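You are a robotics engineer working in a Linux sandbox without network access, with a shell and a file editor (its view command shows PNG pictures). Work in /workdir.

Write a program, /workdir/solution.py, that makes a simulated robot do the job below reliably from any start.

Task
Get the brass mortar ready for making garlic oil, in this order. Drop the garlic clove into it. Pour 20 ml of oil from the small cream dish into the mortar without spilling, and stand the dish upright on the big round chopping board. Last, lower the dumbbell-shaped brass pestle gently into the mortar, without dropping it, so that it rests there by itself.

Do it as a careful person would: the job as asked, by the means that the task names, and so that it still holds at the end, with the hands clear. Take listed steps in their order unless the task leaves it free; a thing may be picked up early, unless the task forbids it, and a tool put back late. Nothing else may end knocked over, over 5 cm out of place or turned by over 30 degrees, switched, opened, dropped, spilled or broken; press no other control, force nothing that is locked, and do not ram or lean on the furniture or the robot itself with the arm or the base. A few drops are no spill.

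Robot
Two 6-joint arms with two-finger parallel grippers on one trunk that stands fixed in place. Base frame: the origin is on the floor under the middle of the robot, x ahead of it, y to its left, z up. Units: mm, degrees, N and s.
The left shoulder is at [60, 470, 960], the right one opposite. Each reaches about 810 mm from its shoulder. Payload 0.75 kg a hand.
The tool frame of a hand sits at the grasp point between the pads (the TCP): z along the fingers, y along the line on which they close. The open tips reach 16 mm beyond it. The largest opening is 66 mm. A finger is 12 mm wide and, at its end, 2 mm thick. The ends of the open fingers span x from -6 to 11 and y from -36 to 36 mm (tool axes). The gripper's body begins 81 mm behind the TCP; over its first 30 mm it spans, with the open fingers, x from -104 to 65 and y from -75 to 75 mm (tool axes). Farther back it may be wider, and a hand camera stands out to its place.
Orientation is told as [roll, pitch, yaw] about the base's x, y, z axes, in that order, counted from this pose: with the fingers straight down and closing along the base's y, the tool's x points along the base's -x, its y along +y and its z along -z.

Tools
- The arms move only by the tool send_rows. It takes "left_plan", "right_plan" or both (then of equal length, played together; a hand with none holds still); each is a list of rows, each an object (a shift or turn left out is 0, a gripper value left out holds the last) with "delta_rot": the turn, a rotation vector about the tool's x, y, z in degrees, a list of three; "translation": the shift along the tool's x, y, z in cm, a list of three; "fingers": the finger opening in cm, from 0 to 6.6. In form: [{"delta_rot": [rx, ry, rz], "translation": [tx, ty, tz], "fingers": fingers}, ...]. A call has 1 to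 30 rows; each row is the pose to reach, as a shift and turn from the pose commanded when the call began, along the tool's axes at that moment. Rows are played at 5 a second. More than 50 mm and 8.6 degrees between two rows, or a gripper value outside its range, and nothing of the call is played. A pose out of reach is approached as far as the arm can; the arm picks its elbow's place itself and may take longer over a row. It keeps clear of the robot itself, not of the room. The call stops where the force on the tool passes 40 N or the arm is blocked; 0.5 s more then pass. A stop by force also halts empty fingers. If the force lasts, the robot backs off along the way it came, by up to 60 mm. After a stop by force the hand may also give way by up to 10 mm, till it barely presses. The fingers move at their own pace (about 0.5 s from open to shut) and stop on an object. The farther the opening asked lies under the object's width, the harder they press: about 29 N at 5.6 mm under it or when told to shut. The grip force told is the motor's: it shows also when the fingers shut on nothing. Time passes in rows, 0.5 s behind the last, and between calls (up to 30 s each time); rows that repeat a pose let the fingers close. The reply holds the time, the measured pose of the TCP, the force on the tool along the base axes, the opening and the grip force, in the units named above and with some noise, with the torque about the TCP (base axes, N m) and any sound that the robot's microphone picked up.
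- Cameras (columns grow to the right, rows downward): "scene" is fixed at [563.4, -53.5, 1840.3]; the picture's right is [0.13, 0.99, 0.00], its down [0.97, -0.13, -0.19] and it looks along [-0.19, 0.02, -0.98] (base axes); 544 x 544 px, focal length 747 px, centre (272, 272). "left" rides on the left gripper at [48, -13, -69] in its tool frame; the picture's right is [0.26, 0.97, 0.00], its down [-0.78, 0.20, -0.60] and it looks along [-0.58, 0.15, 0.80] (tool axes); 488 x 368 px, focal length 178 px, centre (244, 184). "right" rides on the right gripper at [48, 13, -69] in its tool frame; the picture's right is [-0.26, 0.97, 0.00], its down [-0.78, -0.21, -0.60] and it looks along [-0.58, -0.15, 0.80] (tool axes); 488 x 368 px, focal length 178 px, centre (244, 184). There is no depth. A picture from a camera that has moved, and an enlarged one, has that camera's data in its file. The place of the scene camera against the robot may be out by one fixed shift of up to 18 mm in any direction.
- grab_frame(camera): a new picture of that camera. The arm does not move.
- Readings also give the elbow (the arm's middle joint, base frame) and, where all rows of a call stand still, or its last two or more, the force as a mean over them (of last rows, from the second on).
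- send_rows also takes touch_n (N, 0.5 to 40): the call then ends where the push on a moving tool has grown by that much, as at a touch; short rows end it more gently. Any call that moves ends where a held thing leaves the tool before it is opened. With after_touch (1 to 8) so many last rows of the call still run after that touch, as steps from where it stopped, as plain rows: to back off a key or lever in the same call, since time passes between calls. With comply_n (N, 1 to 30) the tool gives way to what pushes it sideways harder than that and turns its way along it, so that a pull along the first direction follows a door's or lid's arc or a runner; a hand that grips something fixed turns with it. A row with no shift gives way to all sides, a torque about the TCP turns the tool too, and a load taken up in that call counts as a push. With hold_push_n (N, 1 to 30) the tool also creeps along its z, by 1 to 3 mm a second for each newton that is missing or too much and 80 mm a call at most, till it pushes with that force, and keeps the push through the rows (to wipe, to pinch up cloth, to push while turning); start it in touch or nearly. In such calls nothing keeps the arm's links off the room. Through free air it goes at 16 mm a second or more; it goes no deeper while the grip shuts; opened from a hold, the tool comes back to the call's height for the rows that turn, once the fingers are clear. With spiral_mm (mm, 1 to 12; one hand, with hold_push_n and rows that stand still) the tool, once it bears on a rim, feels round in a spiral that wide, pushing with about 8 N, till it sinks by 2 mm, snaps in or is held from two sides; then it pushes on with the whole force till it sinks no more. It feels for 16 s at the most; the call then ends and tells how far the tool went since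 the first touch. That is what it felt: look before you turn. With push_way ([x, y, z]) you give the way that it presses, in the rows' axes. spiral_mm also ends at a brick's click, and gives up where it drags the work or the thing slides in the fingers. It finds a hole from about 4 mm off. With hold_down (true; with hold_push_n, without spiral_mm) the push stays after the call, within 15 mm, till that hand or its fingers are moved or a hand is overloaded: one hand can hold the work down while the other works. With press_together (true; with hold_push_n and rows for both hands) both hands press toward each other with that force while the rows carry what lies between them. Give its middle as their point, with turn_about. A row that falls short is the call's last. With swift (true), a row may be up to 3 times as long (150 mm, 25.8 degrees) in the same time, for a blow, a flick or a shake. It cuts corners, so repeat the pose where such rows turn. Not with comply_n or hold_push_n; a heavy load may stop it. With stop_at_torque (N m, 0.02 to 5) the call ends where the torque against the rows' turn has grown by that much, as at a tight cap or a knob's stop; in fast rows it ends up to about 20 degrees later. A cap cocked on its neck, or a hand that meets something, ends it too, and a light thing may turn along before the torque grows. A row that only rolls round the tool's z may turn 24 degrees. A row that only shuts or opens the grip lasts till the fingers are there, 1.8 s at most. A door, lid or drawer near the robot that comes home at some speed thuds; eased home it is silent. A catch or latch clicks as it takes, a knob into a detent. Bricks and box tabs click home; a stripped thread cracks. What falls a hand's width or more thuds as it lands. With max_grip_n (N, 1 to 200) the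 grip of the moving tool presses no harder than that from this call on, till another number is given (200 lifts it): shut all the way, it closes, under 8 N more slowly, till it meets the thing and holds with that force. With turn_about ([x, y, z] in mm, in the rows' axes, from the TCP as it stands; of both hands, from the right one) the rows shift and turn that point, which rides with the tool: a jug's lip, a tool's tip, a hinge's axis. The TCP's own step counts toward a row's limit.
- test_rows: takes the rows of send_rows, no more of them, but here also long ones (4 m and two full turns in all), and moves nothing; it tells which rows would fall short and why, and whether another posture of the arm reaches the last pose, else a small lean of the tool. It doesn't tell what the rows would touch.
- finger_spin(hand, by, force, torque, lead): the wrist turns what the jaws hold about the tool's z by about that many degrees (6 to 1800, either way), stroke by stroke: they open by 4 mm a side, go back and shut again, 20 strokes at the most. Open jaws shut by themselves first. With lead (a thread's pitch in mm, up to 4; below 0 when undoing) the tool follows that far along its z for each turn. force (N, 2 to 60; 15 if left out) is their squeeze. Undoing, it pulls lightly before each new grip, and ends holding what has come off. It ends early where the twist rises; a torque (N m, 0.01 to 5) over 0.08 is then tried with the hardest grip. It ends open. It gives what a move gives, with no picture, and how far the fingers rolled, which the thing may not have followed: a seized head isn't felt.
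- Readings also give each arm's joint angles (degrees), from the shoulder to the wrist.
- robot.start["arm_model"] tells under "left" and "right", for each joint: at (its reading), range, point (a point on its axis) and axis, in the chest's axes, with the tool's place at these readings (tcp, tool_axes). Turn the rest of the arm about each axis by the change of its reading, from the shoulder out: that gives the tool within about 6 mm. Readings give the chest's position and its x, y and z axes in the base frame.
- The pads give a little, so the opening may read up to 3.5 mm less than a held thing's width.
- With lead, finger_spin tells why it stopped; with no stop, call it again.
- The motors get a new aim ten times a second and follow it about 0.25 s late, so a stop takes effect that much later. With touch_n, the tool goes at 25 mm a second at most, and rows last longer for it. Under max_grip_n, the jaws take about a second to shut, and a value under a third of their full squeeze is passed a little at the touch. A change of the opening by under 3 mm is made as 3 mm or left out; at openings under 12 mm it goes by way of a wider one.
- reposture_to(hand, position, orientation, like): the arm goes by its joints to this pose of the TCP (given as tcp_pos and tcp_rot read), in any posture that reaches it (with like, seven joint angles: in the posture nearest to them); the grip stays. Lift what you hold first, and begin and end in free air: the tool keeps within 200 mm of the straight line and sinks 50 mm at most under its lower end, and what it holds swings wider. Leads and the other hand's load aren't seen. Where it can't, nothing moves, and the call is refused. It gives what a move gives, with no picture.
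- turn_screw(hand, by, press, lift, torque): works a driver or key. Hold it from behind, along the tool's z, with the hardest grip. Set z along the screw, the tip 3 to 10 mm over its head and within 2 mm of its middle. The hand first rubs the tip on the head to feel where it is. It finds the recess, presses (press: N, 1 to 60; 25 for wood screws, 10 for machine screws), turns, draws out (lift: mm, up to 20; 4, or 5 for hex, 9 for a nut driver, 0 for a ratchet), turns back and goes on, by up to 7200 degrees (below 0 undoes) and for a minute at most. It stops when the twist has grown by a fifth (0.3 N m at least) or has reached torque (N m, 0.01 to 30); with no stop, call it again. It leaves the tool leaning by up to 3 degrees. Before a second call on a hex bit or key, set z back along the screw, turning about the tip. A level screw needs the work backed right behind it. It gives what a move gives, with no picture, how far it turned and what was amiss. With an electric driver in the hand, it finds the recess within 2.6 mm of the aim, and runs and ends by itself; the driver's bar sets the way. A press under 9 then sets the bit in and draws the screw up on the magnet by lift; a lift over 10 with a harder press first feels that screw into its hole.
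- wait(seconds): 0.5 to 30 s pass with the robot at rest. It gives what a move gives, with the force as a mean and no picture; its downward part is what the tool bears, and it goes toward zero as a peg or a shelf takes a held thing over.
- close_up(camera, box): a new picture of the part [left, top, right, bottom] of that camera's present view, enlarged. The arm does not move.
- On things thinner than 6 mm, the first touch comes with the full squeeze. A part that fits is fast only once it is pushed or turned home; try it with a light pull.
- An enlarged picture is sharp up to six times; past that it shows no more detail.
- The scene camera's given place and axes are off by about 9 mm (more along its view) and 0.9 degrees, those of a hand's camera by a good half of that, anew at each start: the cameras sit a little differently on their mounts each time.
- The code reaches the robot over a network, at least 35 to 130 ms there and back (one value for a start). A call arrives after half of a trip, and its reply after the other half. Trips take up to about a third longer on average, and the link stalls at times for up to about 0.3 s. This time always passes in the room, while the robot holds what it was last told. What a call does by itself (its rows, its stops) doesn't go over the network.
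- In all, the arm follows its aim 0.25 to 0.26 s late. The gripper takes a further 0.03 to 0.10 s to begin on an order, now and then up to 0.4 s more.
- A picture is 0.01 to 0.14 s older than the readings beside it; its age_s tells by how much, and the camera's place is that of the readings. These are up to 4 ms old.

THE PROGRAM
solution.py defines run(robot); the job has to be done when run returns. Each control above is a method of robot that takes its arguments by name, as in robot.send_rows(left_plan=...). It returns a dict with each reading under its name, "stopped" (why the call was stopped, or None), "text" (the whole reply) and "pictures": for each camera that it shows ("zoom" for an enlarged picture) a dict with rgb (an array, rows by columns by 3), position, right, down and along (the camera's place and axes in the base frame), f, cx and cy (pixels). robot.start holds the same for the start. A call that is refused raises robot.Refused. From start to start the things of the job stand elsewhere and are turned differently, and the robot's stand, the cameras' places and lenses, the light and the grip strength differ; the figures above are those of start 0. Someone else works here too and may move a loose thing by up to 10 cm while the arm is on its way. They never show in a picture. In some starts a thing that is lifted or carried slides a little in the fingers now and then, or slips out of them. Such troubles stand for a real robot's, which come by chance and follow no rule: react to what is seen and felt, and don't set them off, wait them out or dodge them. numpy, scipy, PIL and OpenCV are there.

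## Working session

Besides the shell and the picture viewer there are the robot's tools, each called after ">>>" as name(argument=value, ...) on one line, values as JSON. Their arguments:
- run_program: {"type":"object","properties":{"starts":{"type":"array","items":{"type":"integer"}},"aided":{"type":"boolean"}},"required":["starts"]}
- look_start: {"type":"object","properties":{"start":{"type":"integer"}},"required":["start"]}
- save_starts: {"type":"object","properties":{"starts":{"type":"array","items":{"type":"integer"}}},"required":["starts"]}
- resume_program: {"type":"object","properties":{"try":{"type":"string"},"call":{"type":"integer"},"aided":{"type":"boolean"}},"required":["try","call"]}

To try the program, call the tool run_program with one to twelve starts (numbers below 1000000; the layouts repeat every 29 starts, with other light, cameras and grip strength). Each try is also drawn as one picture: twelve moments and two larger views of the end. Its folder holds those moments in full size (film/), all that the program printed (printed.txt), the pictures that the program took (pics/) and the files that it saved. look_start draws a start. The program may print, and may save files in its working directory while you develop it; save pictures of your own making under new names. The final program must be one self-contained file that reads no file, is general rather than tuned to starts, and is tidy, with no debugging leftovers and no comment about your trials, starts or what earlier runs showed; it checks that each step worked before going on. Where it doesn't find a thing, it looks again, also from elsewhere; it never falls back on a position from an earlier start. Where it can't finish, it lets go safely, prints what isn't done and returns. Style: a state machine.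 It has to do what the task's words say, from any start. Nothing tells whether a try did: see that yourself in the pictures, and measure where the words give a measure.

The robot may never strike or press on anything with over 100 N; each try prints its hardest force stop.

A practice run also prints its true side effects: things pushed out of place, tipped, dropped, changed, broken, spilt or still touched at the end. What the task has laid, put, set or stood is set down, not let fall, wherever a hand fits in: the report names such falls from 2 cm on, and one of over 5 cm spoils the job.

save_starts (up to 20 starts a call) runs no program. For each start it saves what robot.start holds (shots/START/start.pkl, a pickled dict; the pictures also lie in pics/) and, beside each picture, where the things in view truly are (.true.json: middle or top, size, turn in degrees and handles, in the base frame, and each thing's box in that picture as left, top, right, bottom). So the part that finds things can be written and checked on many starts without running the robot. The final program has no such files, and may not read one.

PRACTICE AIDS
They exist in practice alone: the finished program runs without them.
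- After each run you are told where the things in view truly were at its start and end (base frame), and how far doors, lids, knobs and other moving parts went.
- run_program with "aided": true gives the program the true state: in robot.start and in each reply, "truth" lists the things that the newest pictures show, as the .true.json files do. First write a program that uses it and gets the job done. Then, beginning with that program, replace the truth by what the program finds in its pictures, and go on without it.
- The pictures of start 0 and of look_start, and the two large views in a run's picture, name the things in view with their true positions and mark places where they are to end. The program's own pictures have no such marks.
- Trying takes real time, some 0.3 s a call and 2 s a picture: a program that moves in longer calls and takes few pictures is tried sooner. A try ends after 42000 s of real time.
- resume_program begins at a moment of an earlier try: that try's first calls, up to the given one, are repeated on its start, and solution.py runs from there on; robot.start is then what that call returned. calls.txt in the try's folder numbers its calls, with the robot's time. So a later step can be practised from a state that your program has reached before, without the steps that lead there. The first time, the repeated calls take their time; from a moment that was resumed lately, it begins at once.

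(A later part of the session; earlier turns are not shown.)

```bash
cd /workdir; cat src/a_core.py
```

```text
"""Gets a mortar ready for garlic oil: clove in, 20 ml of oil in, dish on the board, pestle in.

Things are found by fitting their known outlines to the pictures. The hands' readings are some
degrees off, so every grasp and every set-down is aimed by the camera of the hand that does it.
The oil is measured from the line where it meets the dish's wall. Units: mm, degrees, N, ml.
"""
import itertools
import math
from collections import Counter
from contextlib import suppress
from dataclasses import dataclass, replace
from enum import Enum
from functools import partial

import cv2
import numpy as np
from scipy.ndimage import gaussian_filter1d
from scipy.spatial.transform import Rotation

UP = np.array([0.0, 0.0, 1.0])
FINGERS_DOWN = np.diag([-1.0, 1.0, -1.0])


# ---------------------------------------------------------------------------------- geometry

def unit(v):
    v = np.asarray(v, float)
    return v / np.maximum(np.linalg.norm(v, axis=-1, keepdims=True), 1e-9)


def turn(vector):
    """Rotation matrix of a rotation vector in degrees."""
    return Rotation.from_rotvec(np.asarray(vector, float), degrees=True).as_matrix()


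def turn_vector(matrix):
    return Rotation.from_matrix(matrix).as_rotvec(degrees=True)


def angle_between(a, b):
    return math.degrees(math.acos(np.clip(unit(a) @ unit(b), -1, 1)))


def aligning(a, b):
    """Smallest rotation that takes direction a to direction b."""
    return turn(unit(np.cross(a, b)) * angle_between(a, b))


def heading(azimuth):
    a = np.radians(azimuth)
    return np.stack([np.cos(a), np.sin(a), np.zeros_like(a)], -1)


def azimuth_of(v):
    return math.degrees(math.atan2(v[1], v[0]))


def wrapped(angle, period=360.0):
    return (angle + period / 2) % period - period / 2


def flat_distance(a, b):
    return np.linalg.norm((np.asarray(a) - b)[..., :2], axis=-1)


def leaning(azimuth, lean, roll=0.0):
    """Tool axes with the fingers leaning from straight down toward an azimuth."""
    return turn(UP * azimuth) @ turn([0, -lean, 0]) @ FINGERS_DOWN @ turn([0, 0, roll])


def grid(xs, ys, zs):
    return np.array(list(itertools.product(xs, ys, zs)), float)


def steps(reach, step):
    count = int(reach // step)
    return np.arange(-count, count + 1) * float(step)


class Pose:
    """A place p and axes R."""

    def __init__(self, p=(0, 0, 0), R=None):
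        self.p = np.array(p, float)
        self.R = np.eye(3) if R is None else np.array(R, float)

    def __matmul__(self, other):
        return Pose(self.outer(other.p), self.R @ other.R)

    def inverse(self):
        return Pose(-self.p @ self.R, self.R.T)

    def outer(self, points):
        return np.asarray(points, float) @ self.R.T + self.p

    def inner(self, points):
        return (np.asarray(points, float) - self.p) @ self.R

    def shifted(self, shift):
        return Pose(self.p + shift, self.R)

    def turned(self, rotation, pivot):
        return Pose(pivot + rotation @ (self.p - pivot), rotation @ self.R)

    def toward(self, other, share):
        rotation = turn(turn_vector(other.R @ self.R.T) * share)
        return Pose(self.p + (other.p - self.p) * share, rotation @ self.R)

    def angle_to(self, other):
        return np.linalg.norm(turn_vector(other.R @ self.R.T))

    def upright(self):
        return Pose(self.p, aligning(self.axis, UP) @ self.R)

    @property
    def axis(self):
        return self.R[:, 2]


# ------------------------------------------------------------------------------------ shapes
# outline(eye) gives points of the outline seen from eye, and their outward normals square to
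# the line of sight, all in the shape's own frame.

def square_to_sight(points, tangents, outward, eye):
    normals = unit(np.cross(points - eye, tangents))
    return normals * np.sign(np.sum(normals * outward, -1))[:, None]


def ring(radius, height, count):
    out = heading(np.arange(count) * 360.0 / count)
    return out * radius + UP * height, np.cross(UP, out), out


def rings(*sections):
    """Points on level rings, each ring given as radius and height."""
    return np.vstack([ring(radius, height, 18)[0] for radius, height in sections])


class Revolved:
    """A turned solid, from (radius, height) pairs, bottom to top."""

    def __init__(self, profile, spacing):
        self.profile = np.array(profile, float)
        self.spacing = spacing
        self.radius, self.height = self.profile.max(0)
        self.levels = np.linspace(0, self.height, 60)
        self.radii = np.interp(self.levels, self.profile[:, 1], self.profile[:, 0])

    def hides(self, eye, points):
        """Whether the lines of sight through the points meet the solid."""
        sight = points - eye
        rise = np.where(np.abs(sight[:, 2:]) < 1e-6, 1e-6, sight[:, 2:])
        share = (self.levels - eye[2]) / rise
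        spread = np.hypot(eye[0] + share * sight[:, :1], eye[1] + share * sight[:, 1:2])
        return np.any((spread < self.radii) & (share > 0), 1)

    def outline(self, eye):
        corners = np.vstack([[0, 0], self.profile, [0, self.height]])
        runs = np.diff(corners, axis=0)
        faces = unit(runs[:, ::-1] * [1, -1])
        away, bearing = math.hypot(eye[0], eye[1]), azimuth_of(eye)
        parts = []
        for k in range(1, len(corners) - 1):
            radius, height = corners[k]
            points, tangents, out = ring(radius, height, max(12, int(6.3 * radius / self.spacing)))
            sides = [out * face[0] + UP * face[1] for face in faces[k - 1:k + 1]]
            facing = [np.sum(side * (eye - points), 1) for side in sides]
            keep = facing[0] * facing[1] < 0
            parts.append((points[keep], tangents[keep], (sides[0] + sides[1])[keep]))
            if faces[k][0] < 0.05:
                continue
            cosine = (radius - faces[k][1] * (eye[2] - height) / faces[k][0]) / max(away, 1e-6)
            if abs(cosine) < 1:
                count = max(1, round(np.linalg.norm(runs[k]) / self.spacing))
                along = corners[k] + np.outer((np.arange(count) + 0.5) / count, runs[k])
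                for side in (-1, 1):
                    out = heading(bearing + side * math.degrees(math.acos(cosine)))
                    parts.append((along[:, :1] * out + along[:, 1:] * UP,
                                  np.tile(runs[k][0] * out + runs[k][1] * UP, (count, 1)),
                                  np.tile(faces[k][0] * out + faces[k][1] * UP, (count, 1))))
        points, tangents, outward = (np.vstack(column) for column in zip(*parts))
        normals = square_to_sight(points, tangents, outward, eye)
        free = ~self.hides(eye, points + normals)
        return points[free], normals[free]


class Ellipsoid:
    def __init__(self, half_axes):
        self.half_axes = np.array(half_axes, float)

    def outline(self, eye):
        eye = eye / self.half_axes
        distance = np.linalg.norm(eye)
        points = ring(math.sqrt(1 - distance ** -2), 1 / distance, 48)[0] @ aligning(UP, eye).T
        return points * self.half_axes, unit(points / self.half_axes)


class Edges:
    """Straight edges, each given as start, end and outward direction."""

    def __init__(self, edges, count):
        start, end, outward = (np.repeat(np.array(column, float), count, 0) for column in zip(*edges))
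        share = np.tile((np.arange(count) + 0.5) / count, len(edges))[:, None]
        self.points, self.tangents, self.outward = start + (end - start) * share, end - start, outward

    def outline(self, eye):
        return self.points, square_to_sight(self.points, self.tangents, self.outward, eye)


class Faceted:
    """A cone of flat facets, from its rim at height zero down to its foot."""

    def __init__(self, rim_radius, foot_radius, depth, sides):
        rim, foot = ring(rim_radius, 0, sides)[0], ring(foot_radius, -depth, sides)[0]
        next_rim, next_foot = np.roll(rim, -1, 0), np.roll(foot, -1, 0)
        self.rim, self.faces = rim, np.cross(next_rim - rim, rim - foot)
        self.edges = Edges(list(zip(rim, next_rim, unit(self.faces) + UP))
                           + list(zip(foot, next_foot, unit(self.faces) - UP))
                           + list(zip(rim, foot, self.faces + np.roll(self.faces, 1, 0))), 8)

    def outline(self, eye):
        facing = np.sum(self.faces * (eye - self.rim), 1) > 0
        keep = np.repeat(np.concatenate([~facing, facing, facing != np.roll(facing, 1)]), 8)
        points, normals = self.edges.outline(eye)
        return points[keep], normals[keep]


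def fingertips(opening):
    """The edges of both open fingers that a hand's camera sees, in the tool frame."""
    edges = []
    for side in (-1, 1):
        far, near, top, far_root, near_root = (
            (x, side * (opening / 2 + y), z) for x, y, z in
            ((-1.9, 0.1, 15), (8.3, 0.6, 16), (8.3, -0.8, 16), (-9.7, 2, -10), (13.7, 10, -10)))
        edges += [(far, near, (0, -side, 1)), (far, far_root, (-1, -side, 0)),
                  (top, near_root, (1, side, 0))]
    return Edges(edges, 12)


def finger_hulls(opening):
    """For each finger, points that enclose it, in the tool frame."""
    corners = np.array([(-3, -1, 17), (9.5, -1, 17), (9.5, 3, 17), (-3, 3, 17),
                        (-27, 2, -64), (23, 2, -55), (23, 31, -50), (-27, 90, -64)])
    return [(corners + [0, opening / 2, 0]) * [1, side, 1] for side in (-1, 1)]


# ------------------------------------------------------------------------------------ vision

BLOWN_OUT, FLAT = 248, 1e-5


def colour_channels(rgb, grain):
    """Measures of brightness and colour, all flat where the picture is blown out."""
    smooth = np.minimum(cv2.GaussianBlur(rgb.astype(np.float32), (0, 0), 0.7), BLOWN_OUT)
    red, green, blue = cv2.split(smooth)
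    light, white = np.log(smooth.mean(2) + 40), np.log(blue + 40)
    ivory = np.log(green + 10) - 0.6 * np.log(red + 10) - 0.4 * np.log(blue + 10)
    hue = green / (red + 1)
    gold = np.clip(np.log((red + green + 20) / (2 * blue + 20)) * 3.5 - 0.5, 0, 1)
    plain = np.clip(2.5 - 20 * np.abs(ivory), 0, 1) * np.clip(smooth.mean(2) / 20 - 1.5, 0, 1)
    return {"light": light, "dark": -light, "white": white, "yellow": -white,
            "ivory": cv2.GaussianBlur(ivory, (0, 0), grain), "amber": np.tanh((ivory - 0.02) * 8) / 2,
            "gold": gold * np.clip((hue - 0.5) * 10, 0, 1) * np.clip((1.15 - hue) * 10, 0, 1),
            "plain": plain, "pale": plain * np.clip(smooth.mean(2) / 40 - 2, 0, 1)}


class View:
    """A picture with its camera, and channels that can be read at points in space."""

    def __init__(self, picture, correction=Pose()):
        self.eye = correction.outer(picture["position"])
        self.axes = np.array([picture[k] for k in ("right", "down", "along")]) @ correction.R.T
        self.focal = float(picture["f"])
        self.centre = np.array([picture["cx"], picture["cy"]], float)
        self.rgb = np.asarray(picture["rgb"])
        self.size = np.array(self.rgb.shape[1::-1])
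        self.channels = colour_channels(self.rgb, grain=max(0.3, self.focal / 700))

    def pixels(self, points):
        local = (np.asarray(points, float) - self.eye) @ self.axes.T
        return self.centre + self.focal * local[..., :2] / np.maximum(local[..., 2:], 1.0)

    def frames(self, points):
        pixels = self.pixels(points)
        return np.all((pixels > 0) & (pixels < self.size))

    def read(self, channel, points):
        """Values at the points; NaN outside the picture and where it is masked."""
        uv = np.clip(self.pixels(points) - 0.5, -9, 9999).astype(np.float32).reshape(-1, 2)
        count = len(uv)
        uv = np.resize(uv, (count // 1024 + 1, 1024, 2))
        values = cv2.remap(self.channels[channel], uv, None, cv2.INTER_LINEAR,
                           borderMode=cv2.BORDER_CONSTANT, borderValue=math.nan)
        return values.ravel()[:count].reshape(np.shape(points)[:-1])

    def mask(self, points):
        """Blanks out the convex hull of the points."""
        hull = cv2.convexHull(np.clip(self.pixels(points), -20000, 20000).astype(np.int32))
        covered = cv2.fillConvexPoly(np.zeros(self.rgb.shape[:2], np.uint8), hull, 1) > 0
        for values in self.channels.values():
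            values[covered] = math.nan

    def outline(self, shape, pose):
        points, normals = shape.outline(pose.inner(self.eye))
        return pose.outer(points), normals @ pose.R.T

    def edges(self, channel, points, normals, width, either_way=False):
        """Offsets along the normals at which the channel falls most steeply, and the falls."""
        pixel = np.median(np.linalg.norm(points - self.eye, axis=1)) / self.focal
        step = max(width / 12, pixel / 2)
        offsets = steps(width + 4 * step, step)
        values = self.read(channel, points[:, None] + normals[:, None] * offsets[:, None])
        fall = -gaussian_filter1d(values, 1.3, axis=1, order=1, mode="nearest", truncate=2.5) * 4
        seen = np.abs(fall[:, len(offsets) // 2]) > FLAT
        fall = np.nan_to_num(np.abs(fall) if either_way else fall)
        best = np.argmax((fall * np.exp(-0.5 * (offsets / width) ** 2))[:, 3:-3], 1) + 3
        before, peak, after = (fall[np.arange(len(best)), best + k] for k in (-1, 0, 1))
        between = np.clip(0.5 * (before - after) / np.minimum(before - 2 * peak + after, -1e-9), -1, 1)
        return offsets[best] + between * step, np.where(seen, peak, math.nan)


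def robust_solve(rows, targets, scale, prior_rows, prior_targets):
    """Least squares in which targets far beyond scale count little."""
    solution = np.zeros(rows.shape[1])
    for loosening in (4, 2, 1, 1, 1):
        weights = 1 / (1 + ((targets - rows @ solution) / (scale * loosening)) ** 2) / scale
        solution = np.linalg.lstsq(np.vstack([rows * weights[:, None], prior_rows]),
                                   np.concatenate([targets * weights, prior_targets]), rcond=None)[0]
    return solution


@dataclass(frozen=True, eq=False)
class Model:
    """How a thing shows: its shape, the channel that falls at its outline, and how clearly."""
    name: str
    shape: object
    hull: np.ndarray
    channel: str
    least_fall: float
    tolerance: float
    step: float
    enough: float
    either_way: bool = False
    spins: tuple = (0,)
    marks: tuple = ()
    filling: str = ""
    other_looks: tuple = ()
    shift_sd: tuple = (40, 40, 15)
    turn_sd: tuple = (4, 4, 90)

    @property
    def radius(self):
        return self.hull[:, 0].max()

    @property
    def foot(self):
        return self.hull[:, 2].min()

    @property
    def top(self):
        return self.hull[:, 2].max()


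@dataclass
class Fit:
    pose: Pose
    agreement: float
    seen: float


def refine(view, model, pose, widths, prior):
    """Pulls a model onto the picture's edges; its sds tell how firmly the prior pose holds it."""
    stiffness = np.diag(3 / np.concatenate([model.shift_sd, np.radians(model.turn_sd)]))
    for width in widths:
        points, normals = view.outline(model.shape, pose)
        if len(points) < 8:
            return Fit(pose, 0.0, 0.0)
        offsets, falls = view.edges(model.channel, points, normals, width, model.either_way)
        found = falls > model.least_fall
        rows = np.hstack([normals, np.cross(points - pose.p, normals)])
        back = np.concatenate([prior.p - pose.p, np.radians(turn_vector(prior.R @ pose.R.T))])
        change = robust_solve(rows[found], offsets[found], max(width / 5, model.tolerance / 2),
                              stiffness, stiffness @ back)
        pose = Pose(pose.p + change[:3], turn(np.degrees(change[3:])) @ pose.R)
    close = max(model.tolerance, 0.7 * np.linalg.norm(pose.p - view.eye) / view.focal)
    agreeing = found & (np.abs(offsets - rows @ change) < close)
    seen = ~np.isnan(falls)
    return Fit(pose, agreeing.sum() / max(seen.sum(), 1), seen.mean())


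def seen_mean(values):
    """The mean of each row without its NaNs, marked down where few values are left."""
    return np.nansum(values, 1) / np.maximum(np.sum(~np.isnan(values), 1), 0.45 * values.shape[1])


def likeness(view, model, pose, shifts):
    """For each shift of the pose, how well the picture's contrasts match the model, up to 1."""
    points, normals = view.outline(model.shape, pose)
    if len(points) < 8:
        return np.zeros(len(shifts))
    thinned = slice(None, None, len(points) // 48 + 1)
    points, margin = points[thinned], normals[thinned] * model.step
    pairs = [(model.channel, points - margin, points + margin, 3 * model.least_fall, model.either_way)]
    pairs += [(channel, pose.outer(inside), pose.outer(outside), 0.15, False)
              for channel, inside, outside in model.marks]
    scores = []
    for channel, inside, outside, softness, either_way in pairs:
        gain = view.read(channel, inside + shifts[:, None]) - view.read(channel, outside + shifts[:, None])
        gain[np.abs(gain) < FLAT] = math.nan
        scores.append(seen_mean(np.tanh((np.abs(gain) if either_way else gain) / softness)))
    if not model.filling:
        return np.mean(scores, 0)
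    return np.mean(scores, 0) * seen_mean(view.read(model.filling, points - 2 * margin + shifts[:, None])) ** 2


def candidates(view, model, guess, reach, ground):
    """The likeliest poses within reach of the guess: on its own level, or else on the ground."""
    half = min(reach, 20 * model.step)
    tile = grid(steps(half, model.step), steps(half, model.step), [0])
    centres = steps(reach + half - 1, 2 * half)
    found = []
    for centre in grid(centres, centres, [0]):
        shifts = tile[np.linalg.norm(tile + centre, axis=1) <= reach]
        if ground:
            shifts[:, 2] = ground(guess.p + centre + shifts) - guess.p[2]
            shifts = shifts[~np.isnan(shifts[:, 2])]
        for spin in model.spins if len(shifts) else ():
            pose = guess.shifted(centre) @ Pose(R=turn(UP * spin))
            scores = likeness(view, model, pose, shifts)
            found.append((scores.max(), pose.shifted(shifts[np.argmax(scores)])))
    return [pose for _, pose in sorted(found, key=lambda entry: -entry[0])[:6]]


def fits(view, model, guess, reach, ground):
    """Poses near the guess that the picture bears out, each after its merit; 1 is enough."""
    for pose in candidates(view, model, guess, reach, ground):
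        sight = unit(pose.p - view.eye)
        near = grid(*[steps(2 * model.step, model.step / 2)] * 2, [0])
        shifts = np.vstack([near + sight * depth for depth in steps(1.5 * model.shift_sd[2], model.step)])
        start = pose.shifted(shifts[np.argmax(likeness(view, model, pose, shifts))])
        for widths in ((2, 1.5, 1, 0.7, 0.5, 0.5, 0.5), (1, 0.7, 0.5, 0.5, 0.5)):
            fit = refine(view, model, start, np.array(widths) * model.step, pose)
            if fit.seen > 0.3 and angle_between(fit.pose.axis, guess.axis) < 3 * model.turn_sd[0]:
                merit = fit.agreement * likeness(view, model, fit.pose, np.zeros((1, 3)))[0]
                yield merit / model.enough, fit.pose


def matches(view, model, guess, reach, ground=None):
    """The fits of all the model's looks, the best first and one to a place."""
    found = [fit for look in (model, *model.other_looks) for fit in fits(view, look, guess, reach, ground)]
    distinct = []
    for merit, pose in sorted(found, key=lambda entry: -entry[0]):
        if all(flat_distance(pose.p, other.p) > 8 * model.step for _, other in distinct):
            distinct.append((merit, pose))
    return distinct


def find(view, model, guesses, reach):
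    """The model's best pose near any of the guesses, or None where the picture does not show it."""
    found = [match for guess in guesses for match in matches(view, model, guess, reach)]
    merit, pose = max(found, key=lambda entry: entry[0], default=(0, None))
    return pose if merit >= 1 else None


# ------------------------------------------------------------------------------------ things

MORTAR_FLOOR = 16.0
CLOVE_SIZE = (16.0, 9.5, 8.5)

BOARD = Model("board", Revolved([(176.4, 0), (177.8, 3), (177.8, 13), (175.7, 16)], 8),
              rings((178, 0), (178, 16)), "light", least_fall=0.08, tolerance=1.2, step=6, enough=0.25)

MORTAR = Model("mortar", Revolved([(48.3, 0), (46.8, 5), (44.8, 15), (50.3, 35), (56, 55), (60.1, 70),
                                   (61.4, 74), (57.5, 77)], 4), rings((49, 0), (62, 77)), "amber",
               least_fall=0.06, tolerance=1.0, step=4, enough=0.35, filling="gold")

PESTLE_SIDE_ON = Model("pestle", Revolved([(14, 0), (19.6, 4), (19.2, 12), (18.1, 25), (15.9, 40), (11.8, 58),
                                           (10.3, 80), (10.3, 135), (12.4, 147), (15.1, 157), (11.9, 164),
                                           (5.8, 168)], 3), rings((21, 0), (17, 84), (16, 168)), "yellow",
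                       least_fall=0.05, tolerance=1.0, step=3, enough=0.5, filling="gold")

PESTLE_FROM_ABOVE = replace(PESTLE_SIDE_ON, enough=0.48, filling="",
                            marks=(("gold", rings((10, 160)), rings((22, 160))),))

PESTLE = replace(PESTLE_SIDE_ON, other_looks=(PESTLE_FROM_ABOVE,))

HELD_PESTLE = replace(PESTLE_SIDE_ON, enough=0.2, shift_sd=(15, 15, 15))

HANDLE_START = 95.0
HANDLE = replace(PESTLE_SIDE_ON, enough=0.4, turn_sd=(7, 7, 90),
                 shape=Revolved([(10.3, 0), (10.3, 40), (12.4, 52), (15.1, 62), (11.9, 69), (5.8, 73)], 3))

CLOVE_ON_BRASS = Model("clove", Ellipsoid(CLOVE_SIZE), rings((18, -8.5), (18, 8.5)), "white", least_fall=0.06,
                       tolerance=1.2, step=2, enough=0.35, spins=tuple(range(0, 180, 30)),
                       shift_sd=(40, 40, 4), turn_sd=(3, 3, 90))

CLOVE_IN_GLARE = replace(CLOVE_ON_BRASS, least_fall=0.035, enough=0.33, either_way=True, filling="pale",
                         marks=(("light", rings((28, -8)), rings((1.2, 0)) * CLOVE_SIZE),))

CLOVE = replace(CLOVE_ON_BRASS, channel="ivory", least_fall=0.004, enough=0.55, filling="plain",
                other_looks=(CLOVE_IN_GLARE,))

DISH = Model("dish", Faceted(47.3, 28, 32.7, 18), rings((30, -32.7), (49, 2)), "white", least_fall=0.03,
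             tolerance=0.5, step=3, enough=0.4, spins=(0, 10),
             marks=(("amber", rings((22, -17)), rings((42, -3))),))

DISH_ON_PALE = replace(DISH, enough=0.3, either_way=True)

HELD_DISH = replace(DISH_ON_PALE, enough=0.55, shift_sd=(5, 5, 5), turn_sd=(5, 5, 20))


# --------------------------------------------------------------------------------------- oil
# The inside of the dish is a cone with a flat floor; heights count from its rim.

WALL_RADIUS, WALL_SLOPE, FLOOR_HEIGHT, LIP_HEIGHT = 43.45, 0.595, -29.5, 1.3
LIP_RADIUS = WALL_RADIUS + WALL_SLOPE * LIP_HEIGHT


@dataclass
class Oil:
    """The oil's surface in the dish's frame: the points whose part along up equals level."""
    up: np.ndarray
    level: float

    @classmethod
    def holding(cls, volume, up):
        levels = np.linspace(-45, 5, 101)
        return cls(up, np.interp(volume, [cls(up, level).volume for level in levels], levels))

    @classmethod
    def brimming(cls, up):
        return cls(up, LIP_HEIGHT * up[2] - LIP_RADIUS * math.hypot(up[0], up[1]))

    @property
    def volume(self):
        heights, thickness = np.linspace(FLOOR_HEIGHT, LIP_HEIGHT, 300, retstep=True)
        radii = WALL_RADIUS + WALL_SLOPE * heights
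        slant = max(math.hypot(self.up[0], self.up[1]), 1e-4)
        angles = np.arccos(np.clip((heights * self.up[2] - self.level) / (slant * radii), -1, 1))
        areas = radii ** 2 * (angles - np.sin(2 * angles) / 2)
        return np.sum(areas[1:] + areas[:-1]) / 2 * thickness / 1000

    def shore(self, eye):
        """Visible points of the oil's edge, their normals, and how far a rise of 1 mm moves them."""
        out = heading(np.arange(0, 360, 2.0))
        foot = out * (WALL_RADIUS + WALL_SLOPE * FLOOR_HEIGHT) + UP * FLOOR_HEIGHT
        climb = out * WALL_SLOPE + UP
        rise = (self.level - foot @ self.up) / (climb @ self.up)
        points = foot + climb * rise[:, None]
        faces = unit(UP * WALL_SLOPE - out)
        dry, uphill = rise < 0, unit(self.up * [1, 1, 0])
        overshoot = (foot[dry] @ self.up - self.level) / (uphill @ self.up)
        points[dry], faces[dry], climb[dry] = foot[dry] - uphill * overshoot[:, None], UP, uphill
        normals = square_to_sight(points, np.cross(self.up, faces), climb, eye)
        gain = np.sum(climb * normals, 1) / (climb @ self.up)
        crossing = points + (eye - points) * (LIP_HEIGHT - points[:, 2:]) / (eye[2] - points[:, 2:])
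        free = np.hypot(crossing[:, 0], crossing[:, 1]) < LIP_RADIUS - 2.5
        return points[free], normals[free], gain[free]


def gauge(view, dish):
    """The oil that a nearly upright dish is seen to hold; None if that is unclear."""
    eye, up = dish.inner(view.eye), dish.R.T @ UP

    def contrast(oil):
        points, normals, _ = oil.shore(eye)
        inside, outside = (view.read("yellow", dish.outer(points + normals * k)) for k in (-1, 1))
        return np.nansum(np.tanh((inside - outside) / 0.4))

    levels = np.arange(*(Oil.holding(volume, up).level for volume in (5, 85)), 0.5)
    oil = max((Oil(up, level) for level in levels), key=contrast)
    across = aligning(UP, up)[:, :2]
    stiffness = np.diag([0.01, 60, 60])
    for width in (3, 2, 1.5, 1, 1, 0.7):
        points, normals, gain = oil.shore(eye)
        if len(points) < 30:
            return None
        offsets, falls = view.edges("yellow", dish.outer(points), normals @ dish.R.T, width)
        found = falls > 0.06
        rows = gain[:, None] * np.column_stack([np.ones(len(points)), -points @ across])
        change = robust_solve(rows[found], offsets[found], max(width / 5, 0.25),
                              stiffness, stiffness @ np.append(0, -oil.up @ across))
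        oil = Oil(unit(oil.up + across @ change[1:]), oil.level + change[0])
    agreeing = found & (np.abs(offsets - rows @ change) < 0.6)
    return oil if agreeing.sum() > max(35, 0.65 * np.sum(~np.isnan(falls))) else None
```

```bash
cd /workdir; cat src/b_arm.py; cat dev/inject.py; cat dev/trace.py; cat dev/cg1.py; cat dev/n.sh
```

```text
# ------------------------------------------------------------------------- cameras and arms

FULL_OPENING, FULL_GRIP = 66.0, 200
FINGER_MIDDLE = np.array([3.0, 0.0, 0.0])
ROW_TIME = 0.2
STALLED = 58.0
HELD_OPENINGS = {CLOVE: (9, 36), DISH: (0.8, 12), PESTLE: (12, 40)}
HAND_BODY = np.vstack([grid([-40, 0, 40], steps(75, 25), [-81, -111]),
                       grid([-104, -72], steps(30, 30), [-81, -111]),
                       grid([65], steps(30, 30), [-60, -90]),
                       grid([-35, 35], [-35, 35], [-150, -200])])


class Setback(Exception):
    """A step did not come off; it may be tried again."""


class Camera:
    """The scene camera; shift takes what it sees into the frame of the hands."""

    def __init__(self, robot, name, mount=Pose()):
        self.robot, self.name = robot, name
        self.lens = View(robot.start["pictures"][name], mount.inverse())
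        self.shift = np.zeros(3)

    def picture(self, points):
        """A new picture, enlarged on the points (in the frame of the mount) if there are any."""
        if points is None:
            return self.robot.grab_frame(camera=self.name)["pictures"][self.name]
        size = self.lens.size
        pixels = np.clip(self.lens.pixels(points - self.shift), 0, size)
        low, high = pixels.min(0), pixels.max(0)
        half = np.clip(np.max((high - low) / size), 1 / 6, 1) * size / 2
        middle = np.clip((low + high) / 2, half, size - half)
        box = [int(value) for value in np.concatenate([middle - half, middle + half])]
        return self.robot.close_up(camera=self.name, box=box)["pictures"]["zoom"]

    def view(self, points=None):
        return View(self.picture(points), Pose(self.shift))


class Arm:
    """One arm with its camera and its load. Poses are those read, set level by what is seen."""

    def __init__(self, robot, side):
        self.robot, self.side = robot, side
        model = robot.start["arm_model"][side]
        shoulder, elbow, wrist = (np.array(model["point"][k]) for k in (1, 3, 5))
        self.shoulder = shoulder + robot.start["chest position"]
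        self.upper_arm, self.forearm, self.hand = np.linalg.norm(
            [elbow - shoulder, wrist - elbow, model["tcp"] - wrist], axis=1)
        self.levelling, self.shift = np.eye(3), np.zeros(3)
        self.note(robot.start)
        self.camera, self.camera_trust = Camera(robot, side, self.read), 0.0
        self.held, self.in_hand, self.taken_at = None, None, None
        self.pace = 1.0

    def note(self, reply):
        def reading(name):
            return reply[f"{self.side}_{name}"]
        axes = Rotation.from_euler("xyz", reading("tcp_rot"), degrees=True).as_matrix() @ FINGERS_DOWN
        self.read = Pose(reading("tcp_pos"), axes)
        self.opening = reading("opening")
        self.stopped = reply["stopped"]

    @property
    def pose(self):
        return Pose(self.read.p + self.shift, self.levelling @ self.read.R)

    @property
    def load(self):
        return self.pose @ self.in_hand

    def carrying(self, pose):
        """The hand's pose that puts its load at this pose."""
        return pose @ self.in_hand.inverse()

    def bearing(self, point):
        return azimuth_of(point - self.shoulder)

    def post(self, inward, distance, height):
        """A pose with the fingers nearly down, placed from the shoulder; inward is in degrees."""
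        azimuth = -math.copysign(inward, self.shoulder[1])
        return Pose(self.shoulder + heading(azimuth) * distance + UP * height, leaning(azimuth, 18))

    def swung(self, pose, rise):
        """The pose raised from the shoulder alone, where a far-reaching arm feels least friction."""
        out = pose.p - self.shoulder
        return pose.turned(turn(unit(np.cross(out, UP)) * math.degrees(rise / np.linalg.norm(out))), self.shoulder)

    def span(self, pose):
        """From the shoulder to the wrist."""
        return pose.p - self.hand * pose.axis - self.shoulder

    def elbow(self, pose):
        """The angle by which the elbow is bent."""
        square = np.sum(self.span(pose) ** 2) - self.upper_arm ** 2 - self.forearm ** 2
        return math.degrees(math.acos(np.clip(square / (2 * self.upper_arm * self.forearm), -1, 1)))

    def ease(self, pose):
        """The room, in about degrees, before the arm is stretched out or its wrist gets awkward."""
        span, elbow = self.span(pose), self.elbow(pose)
        stretch = (self.upper_arm + self.forearm - np.linalg.norm(span) - 12) / 3
        hinge = unit(np.cross(UP, span))
        forearm = turn(hinge * elbow / 2) @ span
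        wrist_hinge = unit(np.cross(forearm, pose.axis))
        bend = angle_between(forearm, pose.axis)
        return min(stretch, bend - 12, 122 - bend, 100 - angle_between(hinge, wrist_hinge),
                   (160 - angle_between(wrist_hinge, pose.R[:, 1])) / 2)

    def play(self, path, fingers=None, **options):
        """Runs through the poses, five a second, unless the robot stops."""
        for first in range(0, len(path), 30):
            origin = path[first - 1] if first else self.pose
            rows = [{"translation": ((pose.p - origin.p) @ self.read.R / 10).tolist(),
                     "delta_rot": turn_vector(origin.R.T @ pose.R).tolist()}
                    for pose in path[first:first + 30]]
            if fingers is not None:
                rows[0]["fingers"] = fingers / 10
            self.note(self.robot.send_rows(**{f"{self.side}_plan": rows}, **options))
            if self.stopped:
                return

    def follow(self, path, **options):
        """The same, but a stop or the loss of the load is a setback."""
        self.play(path, **options)
        self.check_hold()
        if self.stopped:
            self.pace = max(self.pace * 0.6, 0.3)
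            raise Setback(f"the {self.side} arm met too much force or was blocked")

    def glide(self, goal, speed=200, turn_speed=35, **options):
        """Moves along a straight line, starting and ending softly; the slower, the more stretched."""
        start = self.pose
        elbows = sorted(map(self.elbow, (start, goal)))
        time = max(np.linalg.norm(goal.p - start.p) / speed, start.angle_to(goal) / turn_speed,
                   (elbows[1] - elbows[0]) / np.interp(elbows[0], (45, 90), (12, 45)))
        count = max(1, math.ceil(1.5 * time / self.pace / ROW_TIME))
        shares = np.arange(1, count + 1) / count
        self.follow([start.toward(goal, share) for share in shares ** 2 * (3 - 2 * shares)], **options)

    def go(self, goal, tolerance=None, **options):
        """Moves to the goal. Given a tolerance, it takes up what the soft joints leave over,
        but does not go on pushing where the hand will not sink."""
        if self.ease(goal) < -4:
            raise Setback(f"the {self.side} arm cannot reach there")
        self.glide(goal, **options)
        for _ in range(4 if tolerance else 0):
            before = self.pose
            if max(np.linalg.norm(goal.p - before.p), before.angle_to(goal)) < tolerance:
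                break
            self.glide(goal, speed=50, turn_speed=12)
            if goal.p[2] + 2 < before.p[2] < self.pose.p[2] + 0.4:
                break
        if np.linalg.norm(goal.p - self.pose.p) > 40:
            raise Setback(f"the {self.side} hand did not get where it was sent")

    def lift(self, rise):
        """Swings the hand up in short steps, the elbow just pushing along."""
        height, lag = self.pose.p[2] + rise, 0.0
        for _ in range(10):
            before = self.pose
            step = min(height - before.p[2], 35)
            if step < 10:
                return
            self.glide(self.swung(before, step).shifted(unit(self.span(before)) * step / 22), speed=50)
            lag += before.p[2] + step - self.pose.p[2]
            if lag > STALLED:
                self.draw_in()
                lag = 0.0
        raise Setback(f"the {self.side} hand does not rise")

    def draw_in(self):
        """Spares a stalled shoulder: the elbow raises the load a little and the wrist folds it inward."""
        self.glide(self.pose.shifted(unit(self.span(self.pose)) * 6), speed=6)
        start = self.pose
        aside = wrapped(azimuth_of(start.axis) - azimuth_of(self.span(start)))
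        folded = [start.turned(turn(UP * angle), self.shoulder + self.span(start))
                  for angle in np.linspace(0, math.copysign(80, aside) - aside, 25)]
        self.follow([pose.turned(turn(UP * (self.bearing(start.p) - self.bearing(pose.p))), self.shoulder)
                     for pose in folded])

    def touch_down(self):
        """Lets the load sink slowly till it bears on something and sinks no more."""
        for rows in [18] + [9] * 10:
            height = self.pose.p[2]
            self.play([self.pose] * rows, hold_push_n=2.3, push_way=(-self.pose.R[2]).tolist())
            self.check_hold()
            if rows < 18 and height - self.pose.p[2] < 1.0:
                return
        raise Setback(f"the {self.held.name} has not come to rest on anything")

    def fingers(self, opening, **options):
        self.play([self.pose] * 2, fingers=opening, **options)

    def grasp(self, model, pose, *forces):
        """Shuts the fingers on a thing with one force after another."""
        self.held, self.in_hand, self.taken_at = model, self.pose.inverse() @ pose, pose
        for force in forces:
            self.fingers(0, max_grip_n=force)
        self.check_hold()

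    def release(self, opening):
        self.fingers(opening, max_grip_n=FULL_GRIP)
        self.held = None

    def check_hold(self):
        """It is a setback unless the fingers stand as far apart as a load should keep them."""
        least, most = HELD_OPENINGS.get(self.held, (-math.inf, math.inf))
        if not least < self.opening < most:
            name = self.held.name
            self.release(min(self.opening + 25, FULL_OPENING))
            raise Setback(f"the {name} is not in the fingers")

    def wait(self, seconds):
        self.note(self.robot.wait(seconds=seconds))
        self.check_hold()

    def view(self, points=None, with_load=False):
        """A picture by the hand's camera, enlarged on the points if any, less fingers and load."""
        picture = self.camera.picture(None if points is None else self.pose.inner(points))
        view = View(picture, self.pose @ Pose(self.camera.shift) @ self.read.inverse())
        for hull in finger_hulls(self.opening):
            view.mask(self.pose.outer(hull))
        if self.held and not with_load:
            view.mask(self.load.outer(self.held.hull))
        return view

    def level(self, seen):
        """Takes a thing that was seen askew to be upright; gives its pose after that."""
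        correction = aligning(seen.axis, UP)
        self.levelling = correction @ self.levelling
        return seen.turned(correction, self.pose.p)

    def calibrate(self):
        """Finds how the camera sits on the hand from where the open fingertips show."""
        tips = fingertips(self.opening)
        model = Model("fingers", tips, tips.points, "dark", least_fall=0.08, tolerance=0.4, step=1,
                      enough=0.5, shift_sd=(40, 40, 40), turn_sd=(0.01, 0.01, 0.01))
        view = View(self.camera.picture(model.hull * 1.25), self.read.inverse())
        sight = unit(np.array([3, 0, 16]) - view.eye)
        shifts = grid(steps(9, 1), steps(9, 1), steps(21, 1.5)) @ aligning(UP, sight).T
        start = Pose(shifts[np.argmax(likeness(view, model, Pose(), shifts))])
        fit = refine(view, model, start, (2, 1.5, 1, 1, 0.7), start)
        if fit.agreement > max(self.camera_trust, model.enough):
            self.camera.shift, self.camera_trust = -fit.pose.p, fit.agreement

# ---- injected troubles (dev only), chosen by the scenario number
import zlib as _z
_DONE=set()
def _once(k):
    if k in _DONE: return False
    _DONE.add(k); return True
def _stale(job,model,d):
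    job.places[model]=job.places[model].shifted([*d,0]); say('INJECT stale',model.name,d)
SCEN=None
_reach=Workplace.reach_for
def _reach_for(s,arm,model,*a):
    d={CLOVE:(-20,75),DISH:(-70,-50),PESTLE:(-60,-60)}[model]
    if SCEN=='stale' and _once(model): _stale(s,model,d)
    return _reach(s,arm,model,*a)
Workplace.reach_for=_reach_for
for _n,_d in (('drop_clove',(-30,70)),('pour',(-50,-60))):
    def _mk(f,n=_n,d=_d):
        def g(s):
            if SCEN=='stale' and _once(n): _stale(s,MORTAR,d)
            if SCEN=='drop' and n=='drop_clove' and _once(n):
                say('INJECT drop clove'); s.left.fingers(30); s.left.fingers(0)
            return f(s)
        return g
    setattr(Job,_n,_mk(getattr(Job,_n)))
_lift=Arm.lift
def _lift2(s,rise):
    if SCEN=='drop' and _once('pestle'):
        _lift(s,12); say('INJECT drop pestle'); s.fingers(40); s.go(s.pose.shifted(-s.pose.axis*45),speed=40) if False else None
        h=s.held; s.held=None; s.go(s.pose.shifted(-s.pose.axis*50),speed=40); s.fingers(0); s.held=h
    if SCEN=='slide' and _once('pestle'):
        say('INJECT slide pestle'); h=s.held; s.held=None; s.fingers(40); s.go(s.pose.shifted(UP*20),3,speed=30); s.fingers(0,max_grip_n=7); s.fingers(0,max_grip_n=200); s.held=h
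    _lift(s,rise)
Arm.lift=_lift2
_run0=run
def run(robot):
    global SCEN
    d=[t for t in robot.start['truth'] if t['name']=='oil dish'][0]['centre']
    SCEN={606:'stale',594:'drop',622:'slide',487:'stale',518:'drop'}.get(round(d[0]),'none'); print('scenario',SCEN)
    _run0(robot)


# ---- development harness (not part of the final program)
import pickle as _pickle, time as _time, traceback as _tb
LOG=[]; NOTES=['']; VERBOSE=True
def say(*a):
    NOTES.append(' '.join(str(np.round(x,2).tolist()) if isinstance(x,(np.ndarray,float,np.floating)) else str(x) for x in a))
class _Rec:
    def __init__(s,r): s._r=r; s.start=r.start; s.Refused=r.Refused; LOG.append(('start',{},r.start)); s.t=0; s.truth={t['name']:t for t in r.start.get('truth',[])}
    def __getattr__(s,n):
        def f(**k):
            o=getattr(s._r,n)(**k); LOG.append((n,k,o)); s.t=o.get('time',s.t)
            s.truth.update({t['name']:t for t in o.get('truth') or []})
            if n=='send_rows':
                h='left' if 'left_plan' in k else 'right'; last=k[h+'_plan'][-1]
                say(f'   #{len(LOG)-1} {h[0]} n{len(k[h+"_plan"])} d',np.round(np.array(last.get('translation',[0,0,0]))*10,1),'->',o[h+'_tcp_pos'],o[h+'_tcp_rot'],'F',o[h+'_contact_force'],'op',o[h+'_opening'],o[h+'_gripper_force'],'q',[round(q) for i,q in enumerate(o[h+'_joint angles']) if i!=2],o['stopped'] or '','t',o['time'])
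            if n=='send_rows' and 'right_plan' in k and 15<o['right_opening']<25 and 'pestle' in s.truth: NOTES[-1]+=' TRUE %s %s'%(s.truth['pestle']['centre'],s.truth['pestle']['tilt']) # TRUTHLINE
            return o
        return f
MATCHES=[]
_matches=matches
def matches(view,model,guess,reach,*a):
    t=_time.process_time(); r=_matches(view,model,guess,reach,*a); m,p=r[0] if r else (0.,None)
    key=f' ? #{len(LOG)-1} {model.name}'
    if NOTES[-1].startswith(key) and MATCHES[-1]['name']==model.name and m<=MATCHES[-1]['merit']: return r
    if NOTES[-1].startswith(key): NOTES.pop(); MATCHES.pop()
    say(f' ? #{len(LOG)-1}',model.name,'reach',reach,'merit',[round(float(x[0]),2) for x in r],*(() if p is None else (p.p.round(1),'moved',(p.p-guess.p).round(1),'tilt',angle_between(p.axis,UP))),'cpu',_time.process_time()-t)
    MATCHES.append(dict(i=len(LOG)-1,name=model.name,eye=view.eye,axes=view.axes,guess=(guess.p,guess.R),reach=reach,merit=m,pose=None if p is None else (p.p,p.R),pts=None if p is None else view.pixels(view.outline(model.shape,p)[0])))
    return r
_gauge=gauge
def gauge(view,dish,*a,**k):
    o=_gauge(view,dish,*a,**k)
    say(f' ~ #{len(LOG)-1} oil',*(('unclear',) if o is None else (o.volume,'dish tilt',angle_between(dish.axis,UP),'oil tilt',angle_between(o.up,UP),'off',angle_between(dish.R@o.up,UP))))
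    MATCHES.append(dict(i=len(LOG)-1,name='oil',eye=view.eye,axes=view.axes,pose=(dish.p,dish.R),volume=o and o.volume,pts=None if o is None else view.pixels(dish.outer(o.shore(dish.inner(view.eye))[0]))))
    return o
_cal=Arm.calibrate
def _calibrate(s): _cal(s); say(' cal',s.side,s.camera.shift,float(s.camera_trust))
Arm.calibrate=_calibrate
def _wrap(name):
    f=getattr(Job,name)
    def g(s):
        say('==',name)
        try: return f(s)
        except s.troubles as e: say('!!',e); raise
    setattr(Job,name,g)
for _s in list(State)[:-1]: _wrap(_s.name.lower())
_mo=Job.measure_oil
def _measure(s): v=_mo(s); say('OIL',v,'poured before',s.oil_poured,'bias',s.tilt_bias); return v
Job.measure_oil=_measure
_rel=Arm.release
def _release(s,o):
    if s.held: say('RELEASE',s.held.name,s.load.p,'tilt',angle_between(s.load.axis,UP))
    _rel(s,o)
Arm.release=_release
_run=run
def run(robot):
    r=_Rec(robot); globals()['ROBOT']=r
    try: _run(r)
    except Exception: print(_tb.format_exc()); NOTES.append(_tb.format_exc())
    finally:
        _pickle.dump(LOG,open('log.pkl','wb')); _pickle.dump(MATCHES,open('matches.pkl','wb')); open('notes.txt','w').write('\n'.join(NOTES)+'\n')
from stress import *
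from lm import load
L=load('/workdir/runs/026_start66941')
class R: start=L[0][2]; Refused=Exception
job=Job(R); rng=np.random.default_rng(0)
def best(arm,c,skew,leans):
    out=-99
    for end in (0,180):
        for lean in leans:
            az=azimuth_of(c.R[:,0])+end+skew; axes=leaning(az,lean); g=Pose(c.p-axes@(FINGER_MIDDLE+[0,0,13.5]),axes)
            out=max(out,job.comfort(arm,g,g@Pose([0,0,-75]),spared=(CLOVE,BOARD)))
    return out
OLD=(25,15,5,-5,-15,-25); NEW=OLD+(35,-35)
def setup(mx,my): job.places={MORTAR:Pose([mx,my,866]),BOARD:Pose([mx+40,my+90,850]),PESTLE:Pose([mx+110,my-145,850])}
MS=((445,-105),(495,-55),(545,-55),(545,-5),(545,45))
for m in MS:
    setup(*m)
    print(m,[[round(best(job.left,Pose([m[0]-62+d,m[1]+120-d,874],turn(UP*y)),0,l),1) for y,d in((-88,0),(-100,8),(-113,8),(-76,-8))] for l in (OLD,NEW)])
for name in ('moved','dropped'):
    rows=[]
    while len(rows)<150:
        m=MS[rng.choice(5,p=(.05,.25,.2,.45,.05))]; setup(*m)
        p=np.array([m[0]-62,m[1]+120,874.])+heading(rng.uniform(0,360))*rng.uniform(20,100)
        if flat_distance(p,job.places[MORTAR].p)<66 or flat_distance(p,job.places[BOARD].p)>168: continue
        c=Pose(p,turn(UP*(-88 if name=='moved' else rng.uniform(0,180))))
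        rows.append([best(job.left,c,0,OLD)]+[best(a,c,s,NEW) for s in (0,20,-20,90) for a in (job.left,job.right)])
    r=np.array(rows)
    for lab,cols in (('old',[0]),('lean35',[1]),('+right',[1,2]),('left skew',[1,3,5]),('left skew 90',[1,3,5,7]),('both skew',[1,2,3,4,5,6]),('both 90',[1,2,7,8]),('all',range(1,9))):
        b=r[:,list(cols)].max(1); print(name,lab,'>-4: %.2f  >0: %.2f  >4: %.2f'%tuple((b>t).mean() for t in (-4,0,4)))
#!/bin/bash
# compact notes of a run: n.sh RUNDIR [from-state]
sed -n "/== ${2:-survey}/,\$p" /workdir/runs/$1/notes.txt | sed -E 's/\.0([],])/\1/g; s/, /,/g; s/ cpu [0-9.]+//; s/^ +/ /' | cut -c1-${3:-190}
```

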